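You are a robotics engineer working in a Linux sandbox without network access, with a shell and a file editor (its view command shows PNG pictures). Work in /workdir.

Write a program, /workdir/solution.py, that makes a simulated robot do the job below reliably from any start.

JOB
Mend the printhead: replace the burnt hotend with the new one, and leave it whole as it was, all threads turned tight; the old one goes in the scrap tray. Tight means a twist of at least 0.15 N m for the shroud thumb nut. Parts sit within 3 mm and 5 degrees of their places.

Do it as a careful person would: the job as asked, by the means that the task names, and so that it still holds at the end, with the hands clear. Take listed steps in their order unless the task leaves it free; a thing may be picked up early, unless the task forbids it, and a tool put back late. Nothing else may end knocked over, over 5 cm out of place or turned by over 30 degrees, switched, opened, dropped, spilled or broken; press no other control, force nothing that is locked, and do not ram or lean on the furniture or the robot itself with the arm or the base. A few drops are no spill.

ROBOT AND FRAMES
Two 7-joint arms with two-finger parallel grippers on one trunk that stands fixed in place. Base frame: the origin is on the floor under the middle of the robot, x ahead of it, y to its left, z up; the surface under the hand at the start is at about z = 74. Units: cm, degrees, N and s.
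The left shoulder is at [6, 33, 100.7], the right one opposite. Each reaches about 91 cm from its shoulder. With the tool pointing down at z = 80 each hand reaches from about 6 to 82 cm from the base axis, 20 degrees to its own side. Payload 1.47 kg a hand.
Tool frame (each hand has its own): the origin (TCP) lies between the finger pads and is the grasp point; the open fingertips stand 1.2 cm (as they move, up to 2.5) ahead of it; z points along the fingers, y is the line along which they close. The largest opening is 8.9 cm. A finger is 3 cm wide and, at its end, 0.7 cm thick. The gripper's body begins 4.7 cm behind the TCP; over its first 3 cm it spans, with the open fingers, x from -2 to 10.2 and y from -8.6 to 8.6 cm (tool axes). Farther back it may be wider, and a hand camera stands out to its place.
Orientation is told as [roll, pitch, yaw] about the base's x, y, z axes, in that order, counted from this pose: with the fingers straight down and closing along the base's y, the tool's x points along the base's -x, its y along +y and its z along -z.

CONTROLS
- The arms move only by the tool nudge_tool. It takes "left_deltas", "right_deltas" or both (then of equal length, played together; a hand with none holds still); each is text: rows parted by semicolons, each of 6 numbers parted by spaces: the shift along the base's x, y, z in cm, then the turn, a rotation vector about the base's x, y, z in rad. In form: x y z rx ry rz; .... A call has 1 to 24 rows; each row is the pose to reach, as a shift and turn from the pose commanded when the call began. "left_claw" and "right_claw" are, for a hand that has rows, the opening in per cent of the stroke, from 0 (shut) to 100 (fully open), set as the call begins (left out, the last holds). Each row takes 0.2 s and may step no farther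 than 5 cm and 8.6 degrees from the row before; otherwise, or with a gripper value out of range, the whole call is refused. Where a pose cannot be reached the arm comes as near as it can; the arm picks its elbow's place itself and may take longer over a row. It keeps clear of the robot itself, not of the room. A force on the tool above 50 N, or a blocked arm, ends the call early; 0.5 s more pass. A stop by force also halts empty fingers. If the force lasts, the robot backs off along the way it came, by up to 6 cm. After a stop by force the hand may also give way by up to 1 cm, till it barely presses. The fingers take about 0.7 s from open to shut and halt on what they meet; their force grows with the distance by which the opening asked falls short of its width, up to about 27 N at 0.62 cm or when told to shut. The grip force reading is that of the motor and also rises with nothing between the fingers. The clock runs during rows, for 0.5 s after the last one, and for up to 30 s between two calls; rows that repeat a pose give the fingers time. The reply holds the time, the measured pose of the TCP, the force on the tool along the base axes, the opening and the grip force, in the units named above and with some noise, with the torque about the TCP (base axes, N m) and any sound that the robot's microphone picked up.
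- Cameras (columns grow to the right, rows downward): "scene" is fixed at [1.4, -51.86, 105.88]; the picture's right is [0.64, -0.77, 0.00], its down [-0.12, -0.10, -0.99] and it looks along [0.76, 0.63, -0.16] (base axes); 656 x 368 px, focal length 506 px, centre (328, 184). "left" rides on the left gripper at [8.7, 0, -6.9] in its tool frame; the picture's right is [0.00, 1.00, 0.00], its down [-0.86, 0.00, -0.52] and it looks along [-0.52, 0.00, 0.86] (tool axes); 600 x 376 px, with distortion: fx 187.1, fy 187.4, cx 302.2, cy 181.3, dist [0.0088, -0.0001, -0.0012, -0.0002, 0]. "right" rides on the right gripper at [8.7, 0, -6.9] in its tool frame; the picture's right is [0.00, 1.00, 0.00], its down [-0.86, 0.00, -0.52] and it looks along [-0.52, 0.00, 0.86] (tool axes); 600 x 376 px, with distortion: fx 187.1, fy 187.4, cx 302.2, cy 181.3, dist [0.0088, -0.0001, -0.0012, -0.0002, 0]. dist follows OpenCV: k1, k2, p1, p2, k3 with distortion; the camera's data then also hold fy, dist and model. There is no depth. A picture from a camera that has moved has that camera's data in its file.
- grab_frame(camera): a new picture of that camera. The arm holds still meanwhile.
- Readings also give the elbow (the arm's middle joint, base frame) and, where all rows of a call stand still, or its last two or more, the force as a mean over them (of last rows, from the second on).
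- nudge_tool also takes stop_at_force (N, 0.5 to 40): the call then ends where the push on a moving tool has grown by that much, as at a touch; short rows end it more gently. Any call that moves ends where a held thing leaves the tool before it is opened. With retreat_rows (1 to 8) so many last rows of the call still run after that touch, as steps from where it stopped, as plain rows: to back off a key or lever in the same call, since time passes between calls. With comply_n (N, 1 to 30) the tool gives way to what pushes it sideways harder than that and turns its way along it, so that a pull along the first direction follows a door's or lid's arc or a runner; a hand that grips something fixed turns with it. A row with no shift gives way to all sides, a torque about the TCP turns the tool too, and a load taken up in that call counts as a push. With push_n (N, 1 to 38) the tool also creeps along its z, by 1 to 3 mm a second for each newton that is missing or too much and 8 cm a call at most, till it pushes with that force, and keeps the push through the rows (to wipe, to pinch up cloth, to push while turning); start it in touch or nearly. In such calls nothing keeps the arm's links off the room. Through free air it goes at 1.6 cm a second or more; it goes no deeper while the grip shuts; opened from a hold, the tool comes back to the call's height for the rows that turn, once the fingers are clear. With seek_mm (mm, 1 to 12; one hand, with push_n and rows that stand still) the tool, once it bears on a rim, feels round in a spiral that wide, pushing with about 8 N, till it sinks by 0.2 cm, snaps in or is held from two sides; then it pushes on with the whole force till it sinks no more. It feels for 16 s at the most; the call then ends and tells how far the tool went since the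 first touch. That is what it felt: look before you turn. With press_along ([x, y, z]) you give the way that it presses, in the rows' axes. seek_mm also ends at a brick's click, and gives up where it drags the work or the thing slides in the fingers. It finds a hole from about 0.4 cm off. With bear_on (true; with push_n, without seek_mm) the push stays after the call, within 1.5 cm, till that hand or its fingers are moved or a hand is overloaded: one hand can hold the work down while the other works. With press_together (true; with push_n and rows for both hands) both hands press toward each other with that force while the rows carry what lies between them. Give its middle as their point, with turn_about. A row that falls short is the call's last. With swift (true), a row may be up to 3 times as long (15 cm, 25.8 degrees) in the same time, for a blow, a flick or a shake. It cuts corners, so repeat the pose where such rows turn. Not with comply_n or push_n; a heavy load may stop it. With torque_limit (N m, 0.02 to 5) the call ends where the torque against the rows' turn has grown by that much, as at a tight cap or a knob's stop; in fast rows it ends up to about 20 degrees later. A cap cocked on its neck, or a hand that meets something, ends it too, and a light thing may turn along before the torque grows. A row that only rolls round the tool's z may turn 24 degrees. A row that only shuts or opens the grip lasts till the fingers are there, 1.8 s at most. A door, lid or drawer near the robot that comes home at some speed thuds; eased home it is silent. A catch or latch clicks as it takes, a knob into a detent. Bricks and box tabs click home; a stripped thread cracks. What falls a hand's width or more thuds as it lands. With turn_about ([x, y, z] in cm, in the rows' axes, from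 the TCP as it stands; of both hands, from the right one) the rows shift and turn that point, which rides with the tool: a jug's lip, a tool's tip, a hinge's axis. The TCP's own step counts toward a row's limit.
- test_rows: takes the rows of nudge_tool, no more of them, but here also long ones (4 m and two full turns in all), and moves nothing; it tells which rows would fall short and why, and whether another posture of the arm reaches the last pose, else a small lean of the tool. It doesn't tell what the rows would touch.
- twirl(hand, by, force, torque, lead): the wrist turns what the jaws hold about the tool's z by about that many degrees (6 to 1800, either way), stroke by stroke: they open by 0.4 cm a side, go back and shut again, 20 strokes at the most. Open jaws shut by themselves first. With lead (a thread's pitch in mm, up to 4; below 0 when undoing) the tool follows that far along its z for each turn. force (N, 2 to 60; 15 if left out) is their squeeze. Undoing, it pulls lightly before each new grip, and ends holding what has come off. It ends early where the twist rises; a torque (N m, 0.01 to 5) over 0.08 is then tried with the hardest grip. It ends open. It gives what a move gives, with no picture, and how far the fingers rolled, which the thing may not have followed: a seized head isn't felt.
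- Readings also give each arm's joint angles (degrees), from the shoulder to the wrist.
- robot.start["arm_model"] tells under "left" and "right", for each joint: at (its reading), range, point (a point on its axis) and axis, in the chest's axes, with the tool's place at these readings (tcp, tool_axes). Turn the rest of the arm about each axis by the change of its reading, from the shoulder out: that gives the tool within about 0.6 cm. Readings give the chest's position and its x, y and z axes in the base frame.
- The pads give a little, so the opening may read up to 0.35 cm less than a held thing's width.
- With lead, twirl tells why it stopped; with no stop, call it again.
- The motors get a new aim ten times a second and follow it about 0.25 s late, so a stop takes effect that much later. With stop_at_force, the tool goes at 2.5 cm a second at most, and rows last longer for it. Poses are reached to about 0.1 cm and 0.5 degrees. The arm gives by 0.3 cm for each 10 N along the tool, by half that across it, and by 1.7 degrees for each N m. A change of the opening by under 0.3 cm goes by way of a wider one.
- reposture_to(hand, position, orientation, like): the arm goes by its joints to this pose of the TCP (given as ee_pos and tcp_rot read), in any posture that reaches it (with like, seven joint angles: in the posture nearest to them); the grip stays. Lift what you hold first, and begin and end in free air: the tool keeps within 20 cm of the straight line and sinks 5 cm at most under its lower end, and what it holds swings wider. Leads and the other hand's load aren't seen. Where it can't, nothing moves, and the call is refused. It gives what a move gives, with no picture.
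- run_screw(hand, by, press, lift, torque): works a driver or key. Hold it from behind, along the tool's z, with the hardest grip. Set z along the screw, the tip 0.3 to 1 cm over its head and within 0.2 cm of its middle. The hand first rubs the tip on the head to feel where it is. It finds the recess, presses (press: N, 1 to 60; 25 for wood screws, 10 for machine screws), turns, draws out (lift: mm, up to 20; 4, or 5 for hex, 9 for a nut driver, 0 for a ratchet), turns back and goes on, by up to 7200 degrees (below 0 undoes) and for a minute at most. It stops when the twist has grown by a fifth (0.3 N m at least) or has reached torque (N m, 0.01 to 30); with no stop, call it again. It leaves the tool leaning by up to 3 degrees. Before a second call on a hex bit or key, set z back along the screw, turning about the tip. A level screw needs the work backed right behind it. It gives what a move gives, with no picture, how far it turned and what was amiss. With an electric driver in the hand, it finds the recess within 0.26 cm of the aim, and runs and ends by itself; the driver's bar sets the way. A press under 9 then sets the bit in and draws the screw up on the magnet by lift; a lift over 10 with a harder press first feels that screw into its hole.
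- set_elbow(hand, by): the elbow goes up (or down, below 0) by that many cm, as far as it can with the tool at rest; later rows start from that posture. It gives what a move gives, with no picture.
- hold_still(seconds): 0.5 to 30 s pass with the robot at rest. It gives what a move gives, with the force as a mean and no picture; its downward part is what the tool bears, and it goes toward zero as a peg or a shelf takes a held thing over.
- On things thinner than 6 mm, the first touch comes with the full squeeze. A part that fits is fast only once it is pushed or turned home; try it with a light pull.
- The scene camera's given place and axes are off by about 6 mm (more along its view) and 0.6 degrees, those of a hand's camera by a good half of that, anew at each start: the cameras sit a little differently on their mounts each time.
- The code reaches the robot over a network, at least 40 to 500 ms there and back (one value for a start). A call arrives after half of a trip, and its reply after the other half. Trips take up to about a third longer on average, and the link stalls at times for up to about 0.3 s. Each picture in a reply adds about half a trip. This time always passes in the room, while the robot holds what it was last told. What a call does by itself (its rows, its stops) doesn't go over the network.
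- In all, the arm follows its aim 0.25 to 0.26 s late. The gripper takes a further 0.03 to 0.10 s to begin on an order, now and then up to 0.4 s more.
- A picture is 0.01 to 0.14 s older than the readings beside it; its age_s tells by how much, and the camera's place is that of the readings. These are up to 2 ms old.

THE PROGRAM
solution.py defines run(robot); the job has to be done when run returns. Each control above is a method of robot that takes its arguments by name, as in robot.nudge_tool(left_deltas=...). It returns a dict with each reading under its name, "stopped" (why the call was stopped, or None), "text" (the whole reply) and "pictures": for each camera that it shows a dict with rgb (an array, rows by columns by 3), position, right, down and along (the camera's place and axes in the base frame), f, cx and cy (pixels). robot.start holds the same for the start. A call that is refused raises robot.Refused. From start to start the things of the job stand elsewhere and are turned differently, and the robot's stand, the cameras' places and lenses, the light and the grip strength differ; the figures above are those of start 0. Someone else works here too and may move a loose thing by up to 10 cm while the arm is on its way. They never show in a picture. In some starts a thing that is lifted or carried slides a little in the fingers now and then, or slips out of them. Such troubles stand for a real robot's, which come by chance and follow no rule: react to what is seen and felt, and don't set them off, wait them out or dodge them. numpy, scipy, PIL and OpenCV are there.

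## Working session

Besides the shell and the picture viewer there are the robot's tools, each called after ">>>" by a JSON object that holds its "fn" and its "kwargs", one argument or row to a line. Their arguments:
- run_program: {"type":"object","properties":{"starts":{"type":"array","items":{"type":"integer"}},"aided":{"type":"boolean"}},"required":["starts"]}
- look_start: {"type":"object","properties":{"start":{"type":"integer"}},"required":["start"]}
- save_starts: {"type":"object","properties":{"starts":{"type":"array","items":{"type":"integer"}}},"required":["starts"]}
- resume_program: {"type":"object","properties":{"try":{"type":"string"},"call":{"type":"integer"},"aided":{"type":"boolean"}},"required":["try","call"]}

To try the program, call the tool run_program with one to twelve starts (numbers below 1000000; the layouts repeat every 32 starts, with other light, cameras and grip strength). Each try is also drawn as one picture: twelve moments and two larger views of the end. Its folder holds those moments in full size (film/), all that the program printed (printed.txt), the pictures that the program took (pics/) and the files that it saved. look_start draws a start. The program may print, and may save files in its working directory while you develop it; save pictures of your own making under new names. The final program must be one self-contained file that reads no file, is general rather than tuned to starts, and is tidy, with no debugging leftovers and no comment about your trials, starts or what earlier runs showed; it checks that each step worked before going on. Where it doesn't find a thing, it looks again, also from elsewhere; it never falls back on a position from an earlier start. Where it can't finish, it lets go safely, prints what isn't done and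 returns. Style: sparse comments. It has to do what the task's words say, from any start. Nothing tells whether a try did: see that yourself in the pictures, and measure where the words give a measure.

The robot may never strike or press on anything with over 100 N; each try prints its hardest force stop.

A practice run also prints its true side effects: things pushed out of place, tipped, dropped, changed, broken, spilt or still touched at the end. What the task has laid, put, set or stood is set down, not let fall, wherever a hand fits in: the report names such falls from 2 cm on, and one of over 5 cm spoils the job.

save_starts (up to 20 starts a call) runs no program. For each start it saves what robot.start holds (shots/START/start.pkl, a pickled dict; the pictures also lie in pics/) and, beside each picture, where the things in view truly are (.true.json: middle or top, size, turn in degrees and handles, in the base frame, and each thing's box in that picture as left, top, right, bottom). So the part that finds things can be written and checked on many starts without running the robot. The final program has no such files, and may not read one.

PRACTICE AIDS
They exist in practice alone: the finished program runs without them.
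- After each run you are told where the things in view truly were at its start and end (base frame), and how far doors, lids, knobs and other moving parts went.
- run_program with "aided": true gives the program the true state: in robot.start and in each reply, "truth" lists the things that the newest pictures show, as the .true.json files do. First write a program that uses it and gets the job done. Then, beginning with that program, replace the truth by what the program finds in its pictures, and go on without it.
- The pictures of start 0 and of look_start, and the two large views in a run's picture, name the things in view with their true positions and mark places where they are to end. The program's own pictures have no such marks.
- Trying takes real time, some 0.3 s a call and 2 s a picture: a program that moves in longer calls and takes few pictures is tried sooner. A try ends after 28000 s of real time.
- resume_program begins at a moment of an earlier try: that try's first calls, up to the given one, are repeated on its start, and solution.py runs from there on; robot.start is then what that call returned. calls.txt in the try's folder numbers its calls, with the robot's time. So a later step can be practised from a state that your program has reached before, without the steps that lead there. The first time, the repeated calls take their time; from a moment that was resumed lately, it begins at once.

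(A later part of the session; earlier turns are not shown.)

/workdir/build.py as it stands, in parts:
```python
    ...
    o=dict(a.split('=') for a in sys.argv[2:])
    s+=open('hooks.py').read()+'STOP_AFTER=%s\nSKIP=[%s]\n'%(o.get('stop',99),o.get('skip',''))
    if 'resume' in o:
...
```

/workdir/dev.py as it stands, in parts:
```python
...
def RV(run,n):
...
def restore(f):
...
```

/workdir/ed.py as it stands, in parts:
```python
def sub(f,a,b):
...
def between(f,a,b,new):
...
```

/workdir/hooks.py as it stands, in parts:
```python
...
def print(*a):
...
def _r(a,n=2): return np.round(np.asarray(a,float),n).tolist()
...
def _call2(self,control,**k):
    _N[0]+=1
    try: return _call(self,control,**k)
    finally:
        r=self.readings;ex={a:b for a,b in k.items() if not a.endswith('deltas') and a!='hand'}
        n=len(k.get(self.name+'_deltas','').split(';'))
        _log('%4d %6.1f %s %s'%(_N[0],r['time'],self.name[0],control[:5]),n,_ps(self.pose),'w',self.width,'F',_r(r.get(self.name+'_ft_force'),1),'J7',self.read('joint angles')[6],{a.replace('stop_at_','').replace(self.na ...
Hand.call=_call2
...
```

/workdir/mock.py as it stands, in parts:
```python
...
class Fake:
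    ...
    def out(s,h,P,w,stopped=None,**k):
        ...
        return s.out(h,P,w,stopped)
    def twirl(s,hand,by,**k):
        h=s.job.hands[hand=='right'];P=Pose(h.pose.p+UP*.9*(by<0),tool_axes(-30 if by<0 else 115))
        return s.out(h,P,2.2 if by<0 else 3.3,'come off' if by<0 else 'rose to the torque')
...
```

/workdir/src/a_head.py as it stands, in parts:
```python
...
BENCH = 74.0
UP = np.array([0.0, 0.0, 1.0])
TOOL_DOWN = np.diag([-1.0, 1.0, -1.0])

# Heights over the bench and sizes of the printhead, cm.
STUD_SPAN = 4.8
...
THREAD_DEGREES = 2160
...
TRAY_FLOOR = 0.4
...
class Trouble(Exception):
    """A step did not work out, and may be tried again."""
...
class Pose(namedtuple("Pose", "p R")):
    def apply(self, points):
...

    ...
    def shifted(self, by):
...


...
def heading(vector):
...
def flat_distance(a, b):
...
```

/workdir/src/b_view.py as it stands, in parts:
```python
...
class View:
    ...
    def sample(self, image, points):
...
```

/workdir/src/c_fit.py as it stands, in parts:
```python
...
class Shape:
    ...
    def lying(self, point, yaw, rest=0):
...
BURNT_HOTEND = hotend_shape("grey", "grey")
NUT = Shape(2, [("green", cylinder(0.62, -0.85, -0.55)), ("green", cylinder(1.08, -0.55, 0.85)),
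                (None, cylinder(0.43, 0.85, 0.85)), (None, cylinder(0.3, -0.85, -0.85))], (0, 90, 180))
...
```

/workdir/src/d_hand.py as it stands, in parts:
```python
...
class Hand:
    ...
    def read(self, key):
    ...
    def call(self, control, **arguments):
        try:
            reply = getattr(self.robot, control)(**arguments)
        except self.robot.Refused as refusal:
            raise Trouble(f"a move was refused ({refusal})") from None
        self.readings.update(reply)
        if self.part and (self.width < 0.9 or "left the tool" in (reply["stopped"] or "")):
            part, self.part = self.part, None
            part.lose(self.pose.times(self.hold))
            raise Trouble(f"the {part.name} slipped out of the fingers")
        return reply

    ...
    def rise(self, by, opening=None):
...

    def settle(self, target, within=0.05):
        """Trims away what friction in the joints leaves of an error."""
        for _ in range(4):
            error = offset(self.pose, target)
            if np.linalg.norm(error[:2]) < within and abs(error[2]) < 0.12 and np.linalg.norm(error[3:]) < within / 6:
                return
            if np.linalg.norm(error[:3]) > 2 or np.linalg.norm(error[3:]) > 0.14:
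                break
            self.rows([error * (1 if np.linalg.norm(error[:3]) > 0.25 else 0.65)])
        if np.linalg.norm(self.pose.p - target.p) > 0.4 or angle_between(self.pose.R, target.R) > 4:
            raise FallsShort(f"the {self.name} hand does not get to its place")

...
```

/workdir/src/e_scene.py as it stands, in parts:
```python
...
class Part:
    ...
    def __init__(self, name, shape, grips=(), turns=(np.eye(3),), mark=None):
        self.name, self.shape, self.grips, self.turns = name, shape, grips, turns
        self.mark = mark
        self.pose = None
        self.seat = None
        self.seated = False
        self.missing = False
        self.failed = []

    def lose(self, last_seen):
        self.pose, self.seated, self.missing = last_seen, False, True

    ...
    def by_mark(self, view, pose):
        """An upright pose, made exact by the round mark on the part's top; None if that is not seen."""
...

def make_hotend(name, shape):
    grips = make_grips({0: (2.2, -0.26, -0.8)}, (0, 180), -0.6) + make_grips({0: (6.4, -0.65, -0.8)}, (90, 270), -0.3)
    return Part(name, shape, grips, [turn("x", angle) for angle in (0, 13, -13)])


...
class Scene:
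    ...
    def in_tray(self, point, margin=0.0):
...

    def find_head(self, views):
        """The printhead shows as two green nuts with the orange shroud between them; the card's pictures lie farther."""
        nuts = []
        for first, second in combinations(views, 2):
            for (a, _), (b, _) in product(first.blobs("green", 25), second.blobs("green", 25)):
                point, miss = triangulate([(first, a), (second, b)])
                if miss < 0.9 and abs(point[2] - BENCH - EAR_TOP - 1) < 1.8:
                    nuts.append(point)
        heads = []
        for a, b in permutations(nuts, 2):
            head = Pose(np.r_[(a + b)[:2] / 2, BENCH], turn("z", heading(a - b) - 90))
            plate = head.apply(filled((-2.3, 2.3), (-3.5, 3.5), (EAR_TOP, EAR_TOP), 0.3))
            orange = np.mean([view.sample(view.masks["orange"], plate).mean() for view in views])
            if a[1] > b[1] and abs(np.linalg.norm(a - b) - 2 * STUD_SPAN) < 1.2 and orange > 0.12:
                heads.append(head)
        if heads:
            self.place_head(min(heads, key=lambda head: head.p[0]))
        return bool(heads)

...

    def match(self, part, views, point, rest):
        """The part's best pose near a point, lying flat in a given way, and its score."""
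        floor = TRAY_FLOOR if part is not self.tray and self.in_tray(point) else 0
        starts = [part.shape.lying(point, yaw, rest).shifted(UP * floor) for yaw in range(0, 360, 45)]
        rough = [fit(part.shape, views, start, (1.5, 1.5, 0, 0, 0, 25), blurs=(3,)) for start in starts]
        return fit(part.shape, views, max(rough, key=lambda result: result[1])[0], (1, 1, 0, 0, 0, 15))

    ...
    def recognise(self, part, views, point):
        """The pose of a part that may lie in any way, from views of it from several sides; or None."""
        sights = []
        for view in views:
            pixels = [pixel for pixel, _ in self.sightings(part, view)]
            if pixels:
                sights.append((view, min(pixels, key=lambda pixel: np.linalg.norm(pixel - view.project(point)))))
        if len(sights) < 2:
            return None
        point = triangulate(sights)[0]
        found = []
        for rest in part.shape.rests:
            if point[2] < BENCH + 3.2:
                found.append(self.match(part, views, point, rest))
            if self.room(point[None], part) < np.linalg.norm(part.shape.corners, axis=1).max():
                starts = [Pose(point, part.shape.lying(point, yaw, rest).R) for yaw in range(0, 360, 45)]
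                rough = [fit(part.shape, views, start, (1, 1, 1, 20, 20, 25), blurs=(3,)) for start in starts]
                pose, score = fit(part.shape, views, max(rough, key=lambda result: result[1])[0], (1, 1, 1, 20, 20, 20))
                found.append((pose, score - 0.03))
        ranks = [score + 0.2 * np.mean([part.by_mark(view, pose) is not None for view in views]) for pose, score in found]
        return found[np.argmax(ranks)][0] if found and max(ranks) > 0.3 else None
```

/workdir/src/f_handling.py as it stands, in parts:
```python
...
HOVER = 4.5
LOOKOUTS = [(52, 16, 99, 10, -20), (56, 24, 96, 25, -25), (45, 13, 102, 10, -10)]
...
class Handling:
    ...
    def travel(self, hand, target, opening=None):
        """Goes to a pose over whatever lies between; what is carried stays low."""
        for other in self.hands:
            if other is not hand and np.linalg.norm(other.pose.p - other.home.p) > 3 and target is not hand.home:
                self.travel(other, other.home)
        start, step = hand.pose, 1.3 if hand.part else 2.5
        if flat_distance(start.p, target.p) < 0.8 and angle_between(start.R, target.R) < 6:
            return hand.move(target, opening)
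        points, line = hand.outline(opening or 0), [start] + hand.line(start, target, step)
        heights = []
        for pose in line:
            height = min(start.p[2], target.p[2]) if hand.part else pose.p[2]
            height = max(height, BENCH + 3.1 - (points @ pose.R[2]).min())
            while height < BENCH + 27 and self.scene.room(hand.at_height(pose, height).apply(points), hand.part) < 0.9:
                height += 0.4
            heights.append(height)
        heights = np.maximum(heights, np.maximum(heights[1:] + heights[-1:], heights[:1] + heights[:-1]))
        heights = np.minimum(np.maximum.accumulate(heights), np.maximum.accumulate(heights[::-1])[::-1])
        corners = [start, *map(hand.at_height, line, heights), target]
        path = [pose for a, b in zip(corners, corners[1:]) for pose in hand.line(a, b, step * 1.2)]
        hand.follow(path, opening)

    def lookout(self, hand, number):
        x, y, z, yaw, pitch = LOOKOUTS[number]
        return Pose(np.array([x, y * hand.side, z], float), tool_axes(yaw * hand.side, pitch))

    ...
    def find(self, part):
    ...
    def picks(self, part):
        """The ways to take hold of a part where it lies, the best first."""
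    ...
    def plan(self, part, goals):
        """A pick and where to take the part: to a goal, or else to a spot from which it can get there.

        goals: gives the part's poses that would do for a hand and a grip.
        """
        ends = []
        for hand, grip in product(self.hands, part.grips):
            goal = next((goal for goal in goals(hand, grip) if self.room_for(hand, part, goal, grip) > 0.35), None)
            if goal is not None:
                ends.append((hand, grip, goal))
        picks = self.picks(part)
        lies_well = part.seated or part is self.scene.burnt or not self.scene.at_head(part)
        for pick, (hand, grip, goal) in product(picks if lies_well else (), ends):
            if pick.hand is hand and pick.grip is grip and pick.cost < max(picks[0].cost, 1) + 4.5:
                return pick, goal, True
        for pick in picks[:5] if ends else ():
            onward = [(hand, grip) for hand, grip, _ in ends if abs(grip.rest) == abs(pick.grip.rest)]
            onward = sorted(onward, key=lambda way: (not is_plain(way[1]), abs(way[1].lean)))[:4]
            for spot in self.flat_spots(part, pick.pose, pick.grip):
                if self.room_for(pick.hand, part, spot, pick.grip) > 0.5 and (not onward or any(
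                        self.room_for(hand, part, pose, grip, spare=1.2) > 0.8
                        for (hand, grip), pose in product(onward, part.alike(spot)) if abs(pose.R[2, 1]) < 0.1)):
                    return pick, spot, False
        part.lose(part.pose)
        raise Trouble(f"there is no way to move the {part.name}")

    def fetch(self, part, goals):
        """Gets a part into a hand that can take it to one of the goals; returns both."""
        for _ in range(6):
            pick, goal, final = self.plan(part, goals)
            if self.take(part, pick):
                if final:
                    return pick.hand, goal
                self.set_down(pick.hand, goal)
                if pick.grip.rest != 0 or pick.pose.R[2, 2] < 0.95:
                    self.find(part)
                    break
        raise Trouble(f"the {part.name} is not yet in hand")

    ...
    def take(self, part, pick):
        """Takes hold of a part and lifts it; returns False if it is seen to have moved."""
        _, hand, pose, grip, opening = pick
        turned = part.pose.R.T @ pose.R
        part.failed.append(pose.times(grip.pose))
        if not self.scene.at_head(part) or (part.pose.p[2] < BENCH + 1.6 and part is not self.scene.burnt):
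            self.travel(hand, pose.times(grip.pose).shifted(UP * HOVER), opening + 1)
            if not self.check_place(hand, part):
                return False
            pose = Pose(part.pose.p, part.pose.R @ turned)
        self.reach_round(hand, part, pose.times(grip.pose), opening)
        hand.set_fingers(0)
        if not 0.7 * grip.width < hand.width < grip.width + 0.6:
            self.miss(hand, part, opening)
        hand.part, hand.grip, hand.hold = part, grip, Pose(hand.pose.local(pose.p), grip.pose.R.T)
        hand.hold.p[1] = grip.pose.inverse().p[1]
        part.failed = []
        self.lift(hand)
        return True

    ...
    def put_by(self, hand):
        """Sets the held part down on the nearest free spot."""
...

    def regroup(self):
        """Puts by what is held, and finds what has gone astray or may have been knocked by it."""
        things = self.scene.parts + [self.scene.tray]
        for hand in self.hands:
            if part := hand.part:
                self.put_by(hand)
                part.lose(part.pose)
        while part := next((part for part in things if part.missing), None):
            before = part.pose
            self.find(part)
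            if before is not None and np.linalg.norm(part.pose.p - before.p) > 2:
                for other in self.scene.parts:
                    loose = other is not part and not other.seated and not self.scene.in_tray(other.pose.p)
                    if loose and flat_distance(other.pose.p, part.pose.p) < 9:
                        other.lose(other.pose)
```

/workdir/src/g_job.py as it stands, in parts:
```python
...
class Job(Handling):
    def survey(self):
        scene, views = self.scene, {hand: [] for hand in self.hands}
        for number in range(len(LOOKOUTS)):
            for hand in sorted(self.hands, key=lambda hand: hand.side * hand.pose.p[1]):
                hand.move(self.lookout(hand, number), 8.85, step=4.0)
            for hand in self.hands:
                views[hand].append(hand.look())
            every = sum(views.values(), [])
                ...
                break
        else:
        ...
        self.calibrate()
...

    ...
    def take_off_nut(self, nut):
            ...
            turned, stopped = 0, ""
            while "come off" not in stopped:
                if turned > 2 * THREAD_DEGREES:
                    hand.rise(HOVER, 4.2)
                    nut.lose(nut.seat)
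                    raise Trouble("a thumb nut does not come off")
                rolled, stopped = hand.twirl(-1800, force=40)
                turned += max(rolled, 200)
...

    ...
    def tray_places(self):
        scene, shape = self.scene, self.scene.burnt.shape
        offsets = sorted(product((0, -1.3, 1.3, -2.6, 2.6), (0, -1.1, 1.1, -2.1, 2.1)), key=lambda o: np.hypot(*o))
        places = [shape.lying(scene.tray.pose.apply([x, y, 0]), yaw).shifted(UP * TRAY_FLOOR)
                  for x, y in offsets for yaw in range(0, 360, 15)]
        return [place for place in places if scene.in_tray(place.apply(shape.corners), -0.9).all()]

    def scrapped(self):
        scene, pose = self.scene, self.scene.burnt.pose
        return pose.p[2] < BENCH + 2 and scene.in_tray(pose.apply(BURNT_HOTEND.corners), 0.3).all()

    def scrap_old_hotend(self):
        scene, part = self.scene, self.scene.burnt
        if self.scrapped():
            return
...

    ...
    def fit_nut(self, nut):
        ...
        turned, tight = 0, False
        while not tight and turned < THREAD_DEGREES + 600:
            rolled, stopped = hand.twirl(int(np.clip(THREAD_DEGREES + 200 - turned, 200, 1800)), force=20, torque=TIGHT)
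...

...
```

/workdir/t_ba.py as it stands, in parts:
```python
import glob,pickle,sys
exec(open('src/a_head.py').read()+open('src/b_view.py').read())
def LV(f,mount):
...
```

View /workdir/v/a.png

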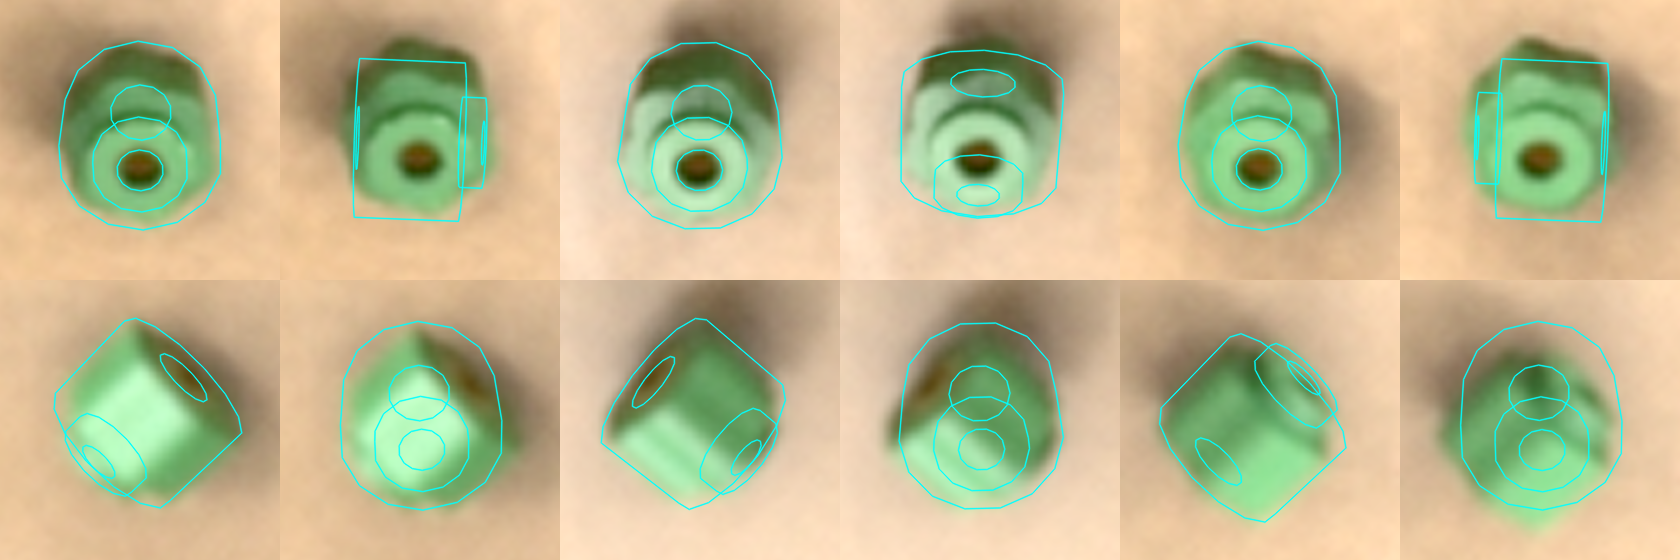

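```bash
cd /workdir && cp -r src src_v4 && cat > /tmp/e.py <<'E'
from ed import *
# posture
sub('src/d_hand.py','''    def settle(self, target''','''    def square_up(self):
        """Goes home by the joints, with the elbow straight up: from that posture the arm reaches farthest."""
        with suppress(Trouble):
            self.call("reposture_to", hand=self.name, position=self.home.p.tolist(),
                      orientation=[0, 0, 30 * self.side], like=HOME_JOINTS)

    def settle(self, target''')
sub('src/a_head.py','''TOOL_DOWN = np.diag([-1.0, 1.0, -1.0])
''','''TOOL_DOWN = np.diag([-1.0, 1.0, -1.0])
HOME_JOINTS = [6, -35, 0, 140, 0, 73, -144]
''')
sub('src/f_handling.py','''                self.travel(other, other.home)
''','''                self.park(other)
''')
sub('src/f_handling.py','''    def lookout(self''','''    def park(self, hand):
        self.travel(hand, hand.home)
        hand.square_up()

    def lookout(self''')
sub('src/g_job.py','''        for number in range(len(LOOKOUTS)):
            for hand in sorted(self.hands, key=lambda hand: hand.side * hand.pose.p[1]):
                hand.move''','''        for hand in self.hands:
            hand.square_up()
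        for number in range(len(LOOKOUTS)):
            for hand in self.hands:
                hand.move''')
between('src/f_handling.py','''    def regroup(self):''',None,'') if False else None
s=open('src/f_handling.py').read();i=s.index('    def regroup(self):')
s=s[:i]+'''    def regroup(self):
        """Puts by what is held, and finds what has gone astray or may have been knocked by it."""
        scene = self.scene
        for hand in self.hands:
            if part := hand.part:
                self.put_by(hand)
                part.lose(part.pose)
            if abs(hand.read("joint angles")[2]) > 65:
                self.park(hand)
        while part := next((part for part in [scene.tray] + scene.parts if part.missing), None):
            before = part.pose
            self.find(part)
            if part is not scene.tray and scene.in_tray(part.pose.p, 4):
                scene.tray.lose(scene.tray.pose)
            if before is not None and np.linalg.norm(part.pose.p - before.p) > 2:
                for other in scene.parts:
                    loose = other is not part and not other.seated and not other.missing
                    if loose and flat_distance(other.pose.p, part.pose.p) < (13 if part is scene.tray else 9):
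                        other.lose(other.pose)
'''
open('src/f_handling.py','w').write(s)
sub('src/g_job.py','''        scene, pose = self.scene, self.scene.burnt.pose
        return pose.p[2] < BENCH + 2 and scene.in_tray(pose.apply(BURNT_HOTEND.corners), 0.3).all()
''','''        middle = self.scene.burnt.pose.p
        return middle[2] < BENCH + 2 and self.scene.in_tray(middle)
''')
sub('src/f_handling.py','hand.width < grip.width + 0.6','hand.width < grip.width + 0.25')
# relays
sub('src/e_scene.py','''        self.failed = []

''','''        self.failed = []
        self.relays = 0

''')
sub('src/f_handling.py','max(picks[0].cost, 1) + 4.5:','max(picks[0].cost, 1) + 4.5 + 3 * part.relays:')
sub('src/f_handling.py','''                if final:
                    return''','''                part.relays = 0 if final else part.relays + 1
                if final:
                    return''')
# recognise
sub('src/e_scene.py','''        floor = TRAY_FLOOR if part is not self.tray and self.in_tray(point) else 0
        starts = [part.shape.lying(point, yaw, rest).shifted(UP * floor) for yaw in range(0, 360, 45)]
''','''        starts = [self.lying(part, point, yaw, rest) for yaw in range(0, 360, 45)]
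''')
sub('src/e_scene.py','''    def match(self, part''','''    def lying(self, part, point, yaw, rest=0):
        floor = TRAY_FLOOR if part is not self.tray and self.in_tray(point) else 0
        return part.shape.lying(point, yaw, rest).shifted(UP * floor)

    def settled(self, part, pose, rest):
        """A freely fitted pose, laid flat if it is nearly so, and never sunk into the bench."""
        flat, axis = self.lying(part, pose.p, heading(pose.R[:, 1]) - 90, rest), part.shape.axis
        lean = np.degrees(np.ptp(np.arccos(np.clip([pose.R[2, axis], flat.R[2, axis]], -1, 1))))
        if lean < 14 and pose.p[2] < flat.p[2] + 1.4:
            return flat
        return pose.shifted(UP * max(0, BENCH - pose.apply(part.shape.corners)[:, 2].min()))

    def match(self, part''')
sub('src/e_scene.py','''                found.append((pose, score - 0.03))
        ranks = [score + 0.2 * np.mean([part.by_mark(view, pose) is not None for view in views]) for pose, score in found]
        return found[np.argmax(ranks)][0] if found and max(ranks) > 0.3 else None
''','''                found.append((self.settled(part, pose, rest), score - 0.03))
        ranked = [(score + 0.2 * np.mean([part.signs(view, pose) for view in views]), pose)
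                  for pose, score in found if score > 0.27]
        return max(ranked, key=lambda item: item[0])[1] if ranked else None
''')
sub('src/e_scene.py','''

def make_hotend(''','''
    def signs(self, view, pose):
        """How many details bear out a pose: the mark on the top, and a nut's bore at its upper end."""
        on_end = self.shape is NUT and abs(pose.R[2, 2]) > 0.9
        bore = on_end and view.sample(view.masks["green"], pose.p[None] + UP * 0.85)[0] < 0.5
        return int(bore) + (self.by_mark(view, pose) is not None)


def make_hotend(''')
sub('src/g_job.py','''        scene, shape = self.scene, self.scene.burnt.shape
''','''        scene, part = self.scene, self.scene.burnt
''')
sub('src/g_job.py','''        places = [shape.lying(scene.tray.pose.apply([x, y, 0]), yaw).shifted(UP * TRAY_FLOOR)
                  for x, y in offsets for yaw in range(0, 360, 15)]
        return [place for place in places if scene.in_tray(place.apply(shape.corners), -0.9).all()]''','''        places = [scene.lying(part, scene.tray.pose.apply([x, y, 0]), yaw) for x, y in offsets for yaw in range(0, 360, 15)]
        return [place for place in places if scene.in_tray(place.apply(part.shape.corners), -0.9).all()]''')
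sub('hooks.py',"'J7',self.read('joint angles')[6]","'J7',self.read('joint angles')[6],'J',_r(self.read('joint angles')[:3],0)")
sub('mock.py','''    def twirl(s,''','''    def reposture_to(s,hand,**k):
        h=s.job.hands[hand=='right'];return s.out(h,h.home,h.width)
    def twirl(s,''')
E
python3 /tmp/e.py; cat > /tmp/t.py <<'E'
from dev import *
import re,glob
# re-run recognise on all recorded three-view examinations
for f in sorted(glob.glob('runs/02[456]_*/log.txt')):
    run=f.split('/')[1];looks=[];L=open(f).read().splitlines();st=None;truths={}
    for l in L:
        m=re.match(r'\s*(\d+) look',l)
        if m: looks.append(int(m[1]))
        if l.startswith('STEP'): st=int(l.split()[1])
        m=re.match(r'\s*fit (\w+)',l)
        if m: col=m[1]
        m=re.match(r'\s*== recognise cpu \S+ (\(.*\))',l)
        if m and col=='green':
            old=eval(m[1]);job=restore('runs/%s/step%d.pkl'%(run,st));sc=job.scene
            vs=[RV(run,n) for n in looks[-3:]];n=sc.nuts[0];n.lose(Pose(np.array(old[0]),np.eye(3)));sc.nuts[1].missing=True
            P=sc.recognise(n,vs,np.array(old[0]))
            T=[t for v in vs for t in v.d['truth'] if 'nut' in t['name'] and 'centre' in t and np.linalg.norm(np.array(t['centre'])-old[0])<2]
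            print(run,looks[-1],'old',old[0],old[4][2],'new',P and (P.p.round(2),P.R[2,2].round(2)),'truth',T and (T[0]['centre'],T[0].get('tilt')),flush=True)
E
python3 /tmp/t.py
```

```text
024_start40 38 old [62.72, 27.22, 75.08] 0.0 new (array([62.72, 27.22, 75.08]), np.float64(0.0)) truth ([62.7, 27.2, 75.1], 90)
024_start42 282 old [64.66, 24.38, 74.85] 1.0 new (array([64.66, 24.38, 74.85]), np.float64(1.0)) truth ([64.6, 24.4, 74.9], 0)
024_start42 310 old [72.07, 4.48, 75.08] 0.0 new (array([72.07,  4.48, 75.08]), np.float64(0.0)) truth ([72.0, 4.5, 75.1], 90)
024_start42 328 old [72.81, 8.82, 75.08] 0.0 new (array([72.81,  8.82, 75.08]), np.float64(0.0)) truth ([72.8, 8.8, 75.1], 90)
024_start42 347 old [72.61, 8.9, 75.08] 0.0 new (array([72.61,  8.9 , 75.08]), np.float64(0.0)) truth ([72.6, 8.9, 75.1], 90)
025_start40 177 old [51.42, 6.03, 74.85] 1.0 new (array([51.42,  6.03, 74.85]), np.float64(1.0)) truth ([51.4, 6.0, 74.9], 0)
026_start104 39 old [66.53, 20.35, 80.91] 0.99 new (array([66.53, 20.35, 80.91]), np.float64(0.99)) truth ([66.5, 20.3, 80.9], 0)
026_start104 57 old [65.92, 27.63, 74.85] 1.0 new (array([65.92, 27.63, 74.85]), np.float64(1.0)) truth ([65.9, 27.6, 74.9], 0)
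026_start104 233 old [75.63, 56.67, 75.08] 0.0 new (array([75.63, 56.67, 75.08]), np.float64(0.0)) truth ([75.9, 56.6, 75.0], 81)
026_start104 253 old [62.69, 41.31, 75.08] 0.0 new (array([62.69, 41.31, 75.08]), np.float64(0.0)) truth ([62.7, 41.3, 75.1], 90)
026_start104 274 old [62.24, 41.03, 74.85] 1.0 new (array([62.24, 41.03, 74.85]), np.float64(1.0)) truth ([62.2, 41.0, 74.9], 0)
026_start104 303 old [66.8, 10.64, 81.0] 0.95 new (array([66.8 , 10.64, 81.  ]), np.float64(0.95)) truth ([66.7, 10.6, 80.9], 20)
026_start104 321 old [58.32, 6.71, 74.85] 1.0 new (array([58.32,  6.71, 74.85]), np.float64(1.0)) truth ([58.3, 6.7, 74.9], 0)
026_start109 34 old [66.54, 10.38, 80.92] 0.99 new (array([66.54, 10.38, 80.92]), np.float64(0.99)) truth ([66.5, 10.3, 80.9], 0)
026_start109 52 old [66.03, 17.04, 74.85] 1.0 new (array([66.03, 17.04, 74.85]), np.float64(1.0)) truth ([66.0, 17.0, 74.9], 0)
026_start109 71 old [66.36, -9.67, 75.08] 0.0 new (array([66.36, -9.67, 75.08]), np.float64(0.0)) truth ([66.3, -9.7, 75.1], 90)
026_start109 155 old [66.38, -9.68, 75.08] 0.0 new (array([66.38, -9.68, 75.08]), np.float64(0.0)) truth ([66.3, -9.7, 75.1], 90)
026_start109 258 old [62.69, -13.97, 75.08] 0.0 new (array([ 62.69, -13.97,  75.08]), np.float64(0.0)) truth ([62.6, -14.1, 75.1], 90)
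026_start109 274 old [64.04, -10.53, 75.08] 0.0 new (array([ 64.04, -10.53,  75.08]), np.float64(0.0)) truth ([63.9, -10.5, 75.1], 90)
026_start109 297 old [53.73, -2.05, 75.08] 0.0 new (array([53.73, -2.05, 75.08]), np.float64(0.0)) truth ([53.7, -2.1, 75.1], 90)
026_start109 318 old [53.51, -2.27, 74.85] 1.0 new (array([53.51, -2.27, 74.85]), np.float64(1.0)) truth ([53.5, -2.3, 74.9], 0)
026_start120 51 old [60.78, 35.77, 75.08] 0.0 new (array([60.78, 35.77, 75.08]), np.float64(0.0)) truth ([60.8, 35.8, 75.1], 90)
026_start125 35 old [66.86, 24.84, 75.08] 0.0 new (array([66.87, 24.82, 74.85]), np.float64(-1.0)) truth ([66.9, 24.8, 74.8], 180)
026_start125 89 old [58.02, 0.27, 74.85] 1.0 new (array([58.02,  0.27, 74.85]), np.float64(1.0)) truth ([58.1, 0.3, 74.9], 0)
026_start125 175 old [66.95, 24.41, 75.08] 0.0 new (array([66.96, 24.4 , 74.85]), np.float64(-1.0)) truth []
026_start125 193 old [66.94, 24.44, 75.08] 0.0 new (array([66.94, 24.44, 74.85]), np.float64(-1.0)) truth []
026_start125 208 old [66.63, 24.24, 75.08] 0.0 new (array([66.64, 24.23, 74.85]), np.float64(-1.0)) truth ([66.7, 24.2, 74.8], 180)
026_start125 226 old [63.96, 22.89, 74.85] -1.0 new (array([63.96, 22.89, 74.85]), np.float64(-1.0)) truth ([64.0, 22.9, 74.8], 180)
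026_start125 245 old [63.49, 23.17, 75.08] 0.0 new (array([63.49, 23.17, 75.08]), np.float64(0.0)) truth ([63.6, 23.2, 75.1], 90)
026_start125 265 old [63.53, 22.85, 74.85] 1.0 new (array([63.53, 22.85, 74.85]), np.float64(1.0)) truth ([63.6, 22.9, 74.9], 0)
026_start127 72 old [66.49, 0.71, 80.89] 1.0 new (array([66.49,  0.71, 80.89]), np.float64(1.0)) truth ([66.5, 0.7, 80.9], 0)
026_start127 91 old [57.89, 0.8, 74.85] 1.0 new (array([57.89,  0.8 , 74.85]), np.float64(1.0)) truth ([57.9, 0.8, 74.9], 0)
026_start127 130 old [57.9, 0.82, 74.85] 1.0 new (array([57.9 ,  0.82, 74.85]), np.float64(1.0)) truth ([57.9, 0.8, 74.9], 0)
026_start127 349 old [49.76, 1.06, 74.85] -1.0 new (array([49.76,  1.06, 74.85]), np.float64(-1.0)) truth ([49.8, 1.1, 74.8], 180)
026_start127 370 old [51.5, 2.29, 75.08] 0.0 new (array([51.5 ,  2.29, 75.08]), np.float64(0.0)) truth ([51.6, 2.3, 75.1], 90)
026_start127 388 old [51.91, 2.42, 75.08] 0.0 new (array([51.91,  2.42, 75.08]), np.float64(0.0)) truth ([52.0, 2.4, 75.1], 90)
026_start127 407 old [52.05, 2.24, 75.08] 0.0 new (array([52.05,  2.24, 75.08]), np.float64(0.0)) truth ([52.1, 2.2, 75.1], 90)
026_start127 426 old [51.34, 2.17, 74.85] 1.0 new (array([51.34,  2.17, 74.85]), np.float64(1.0)) truth ([51.4, 2.2, 74.9], 0)
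026_start97 35 old [66.49, 15.42, 80.92] 0.99 new (array([66.49, 15.42, 80.92]), np.float64(0.99)) truth ([66.5, 15.3, 80.9], 0)
026_start97 53 old [67.0, 22.37, 74.85] 1.0 new (array([67.  , 22.37, 74.85]), np.float64(1.0)) truth ([67.0, 22.4, 74.9], 0)
```

```bash
cd /workdir && cat > /tmp/e.py <<'E'
from ed import *
s=open('src/f_handling.py').read();i=s.index('        while part := next((part for part in [scene.tray]')
s=s[:i]+'''        for _ in range(20):
            part = next((part for part in [scene.tray] + scene.parts if part.missing), None)
            if part is None:
                break
            before = part.pose
            self.find(part)
            if part is not scene.tray and scene.in_tray(part.pose.p, 4):
                scene.tray.lose(scene.tray.pose)
            if before is not None and np.linalg.norm(part.pose.p - before.p) > 2:
                for other in scene.parts:
                    known = other is part or other.seated or other.missing or (other is scene.burnt and scene.scrapped())
                    if not known and flat_distance(other.pose.p, part.pose.p) < (13 if part is scene.tray else 9):
                        other.lose(other.pose)
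'''
open('src/f_handling.py','w').write(s)
sub('src/g_job.py','''    def scrapped(self):
        middle = self.scene.burnt.pose.p
        return middle[2] < BENCH + 2 and self.scene.in_tray(middle)

''','')
sub('src/e_scene.py','''    def find_head(self''','''    def scrapped(self):
        return self.burnt.pose.p[2] < BENCH + 2 and self.in_tray(self.burnt.pose.p)

    def find_head(self''')
s=open('src/g_job.py').read().replace('self.scrapped()','scene.scrapped()');open('src/g_job.py','w').write(s)
E
python3 /tmp/e.py; (python3 mock.py > /tmp/mock.txt 2>&1 &) ; cat lib0.py > solution.py && cat >> solution.py <<'E'
def run(robot):
    for by,kw in ((-1800,dict(force=40,lead=-.8)),(1800,dict(force=20,lead=.8,torque=.22))):
        try:
            r=robot.twirl(hand='left',by=by,**kw);print(r['time'],r['stopped'],r.get('fingers rolled'),r['left_gripper_width'])
        except robot.Refused as e: print('refused',e)
E
```

```text
(no output)
```

>>> {"fn": "run_program", "kwargs": {
  "starts": [0],
  "aided": true
}}

```text
start 0: the program ran to its end; ended at 5 s after 2 calls; force stops 0; side effects: none; picture: runs/030_start0/film.png
truly, at the start (base frame, cm): new hotend middle [68.1, 21.1, 75.1], turned 43.0 degrees; fan shroud middle [66.5, 5.5, 79.1], turned -90.0 degrees; shroud thumb nut middle [66.5, 10.3, 80.4], turned -90.0 degrees; shroud thumb nut middle [66.5, 0.7, 80.4], turned -90.0 degrees; burnt hotend middle [66.2, 5.5, 78.0], turned -90.0 degrees; scrap top [75.1, -16.0, 74.4], turned -101.0 degrees; stepper driver module middle [48.4, 55.0, 75.9], turned 90.0 degrees; stepper driver module middle [44.2, 55.0, 75.9], turned -90.0 degrees; scrap tray middle [75.1, -16.0, 75.4], turned -101.0 degrees
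truly, at the end (base frame, cm): new hotend middle [68.1, 21.1, 75.1], turned 43.0 degrees; fan shroud middle [66.5, 5.5, 79.1], turned -90.0 degrees; shroud thumb nut middle [66.5, 10.3, 80.4], turned -90.0 degrees; shroud thumb nut middle [66.5, 0.7, 80.4], turned -90.0 degrees; burnt hotend middle [66.2, 5.5, 78.0], turned -90.0 degrees; scrap top [75.1, -16.0, 74.4], turned -101.0 degrees; stepper driver module middle [48.4, 55.0, 75.9], turned 90.0 degrees; stepper driver module middle [44.2, 55.0, 75.9], turned -90.0 degrees; scrap tray middle [75.1, -16.0, 75.4], turned -101.0 degrees
2.7 the jaws are shut, and hold nothing 0.0 0.0
4.9 the jaws are shut, and hold nothing 0.0 0.0
```

```bash
cd /workdir && cat > /tmp/e.py <<'E'
from ed import *
sub('src/g_job.py','''            while "come off" not in stopped:
                if turned > 2 * THREAD_DEGREES:
                    hand.rise(HOVER, 4.2)
                    nut.lose(nut.seat)
                    raise Trouble("a thumb nut does not come off")
''','''            while "come off" not in stopped:
                if turned > 2 * THREAD_DEGREES or hand.width < EMPTY:
                    hand.rise(HOVER, 4.2)
                    nut.lose(nut.seat)
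                    raise Trouble("a thumb nut did not come off in the fingers")
''')
sub('src/g_job.py','while not tight and turned < THREAD_DEGREES + 600:','while not tight and turned < THREAD_DEGREES + 600 and hand.width > EMPTY:')
sub('src/d_hand.py','self.width < 0.9 or','self.width < EMPTY or')
sub('src/a_head.py','''HOME_JOINTS = [6, -35, 0, 140, 0, 73, -144]
''','''HOME_JOINTS = [6, -35, 0, 140, 0, 73, -144]
EMPTY = 0.9  # fingers that shut closer than this hold nothing
''')
E
python3 /tmp/e.py; sleep 100; cat /tmp/mock.txt | cut -c1-200
```

```text
0 cpu 4 sim 215 fL bL bR nL fL tL tL []
1 cpu 6 sim 218 fL bL bR(0, , -14, 0) nL fL tL tL []
2 cpu 5 sim 195 fL bL bL(0, , 14, 0) nL fL tL tL []
3 cpu 4 sim 211 fL bL bR(0, , 25, 0) nL fL tL tL []
4 cpu 4 sim 211 fL bL bR nL fL tL tL []
5 cpu 4 sim 177 fL bL nL fL tL tL []
6 cpu 5 sim 210 fL bL bR nL fL tL tL []
7 cpu 5 sim 218 fL bL bR(0, , -14, 0) nL fL tL tL []
8 cpu 5 sim 195 fL bL nL nL fL tL tL []
9 cpu 5 sim 214 fL bL bR nL fL tL tL []
10 cpu 4 sim 186 fL bL nL fL tL tL []
11 cpu 5 sim 218 fL bL bR(0, , -14, 0) nL fL tL tL []
12 cpu 5 sim 178 fL bL nL fL tL tL []
13 cpu 6 sim 213 fL bL bR nL fL tL tL []
14 cpu 6 sim 206 fL bL bR nL fL tL tL []
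15 cpu 6 sim 215 fL bL bR nL fL tL tL []
16 cpu 4 sim 172 fL bL nL fL tL tL []
17 cpu 7 sim 220 fL bL bR nL fL tL tL []
18 cpu 6 sim 209 fL bL bR nL fL tL tL []
19 cpu 5 sim 174 fL bL nL fL tL tL []
20 cpu 4 sim 180 fL bL nL fL tL tL []
21 cpu 7 sim 231 fL bL bR nL nL fL tL tL []
22 cpu 6 sim 216 fL bL bR(0, , -25, 0) nL fL tL tL []
23 cpu 5 sim 169 fL bL nL fL tL tL []
24 cpu 6 sim 199 fL bL bL(0, , -14, 0) nL fL tL tL []
25 cpu 5 sim 216 fL bL bR(0, , 14, 0) nL fL tL tL []
26 cpu 4 sim 178 fL bL nL fL tL tL []
27 cpu 5 sim 213 fL bL bR nL fL tL tL []
28 cpu 6 sim 190 fL bL bL(0, , 14, 0) nL fL tL tL []
29 cpu 5 sim 175 fL bL nL fL tL tL []
30 cpu 5 sim 201 fL bL bL(0, , 25, 0) nL fL tL tL []
```

```bash
cd /workdir && sleep 5; tail -1 /tmp/mock.txt; python3 build.py dev
```

```text
31 cpu 4 sim 176 fL bL nL fL tL tL []
1548 lines
```

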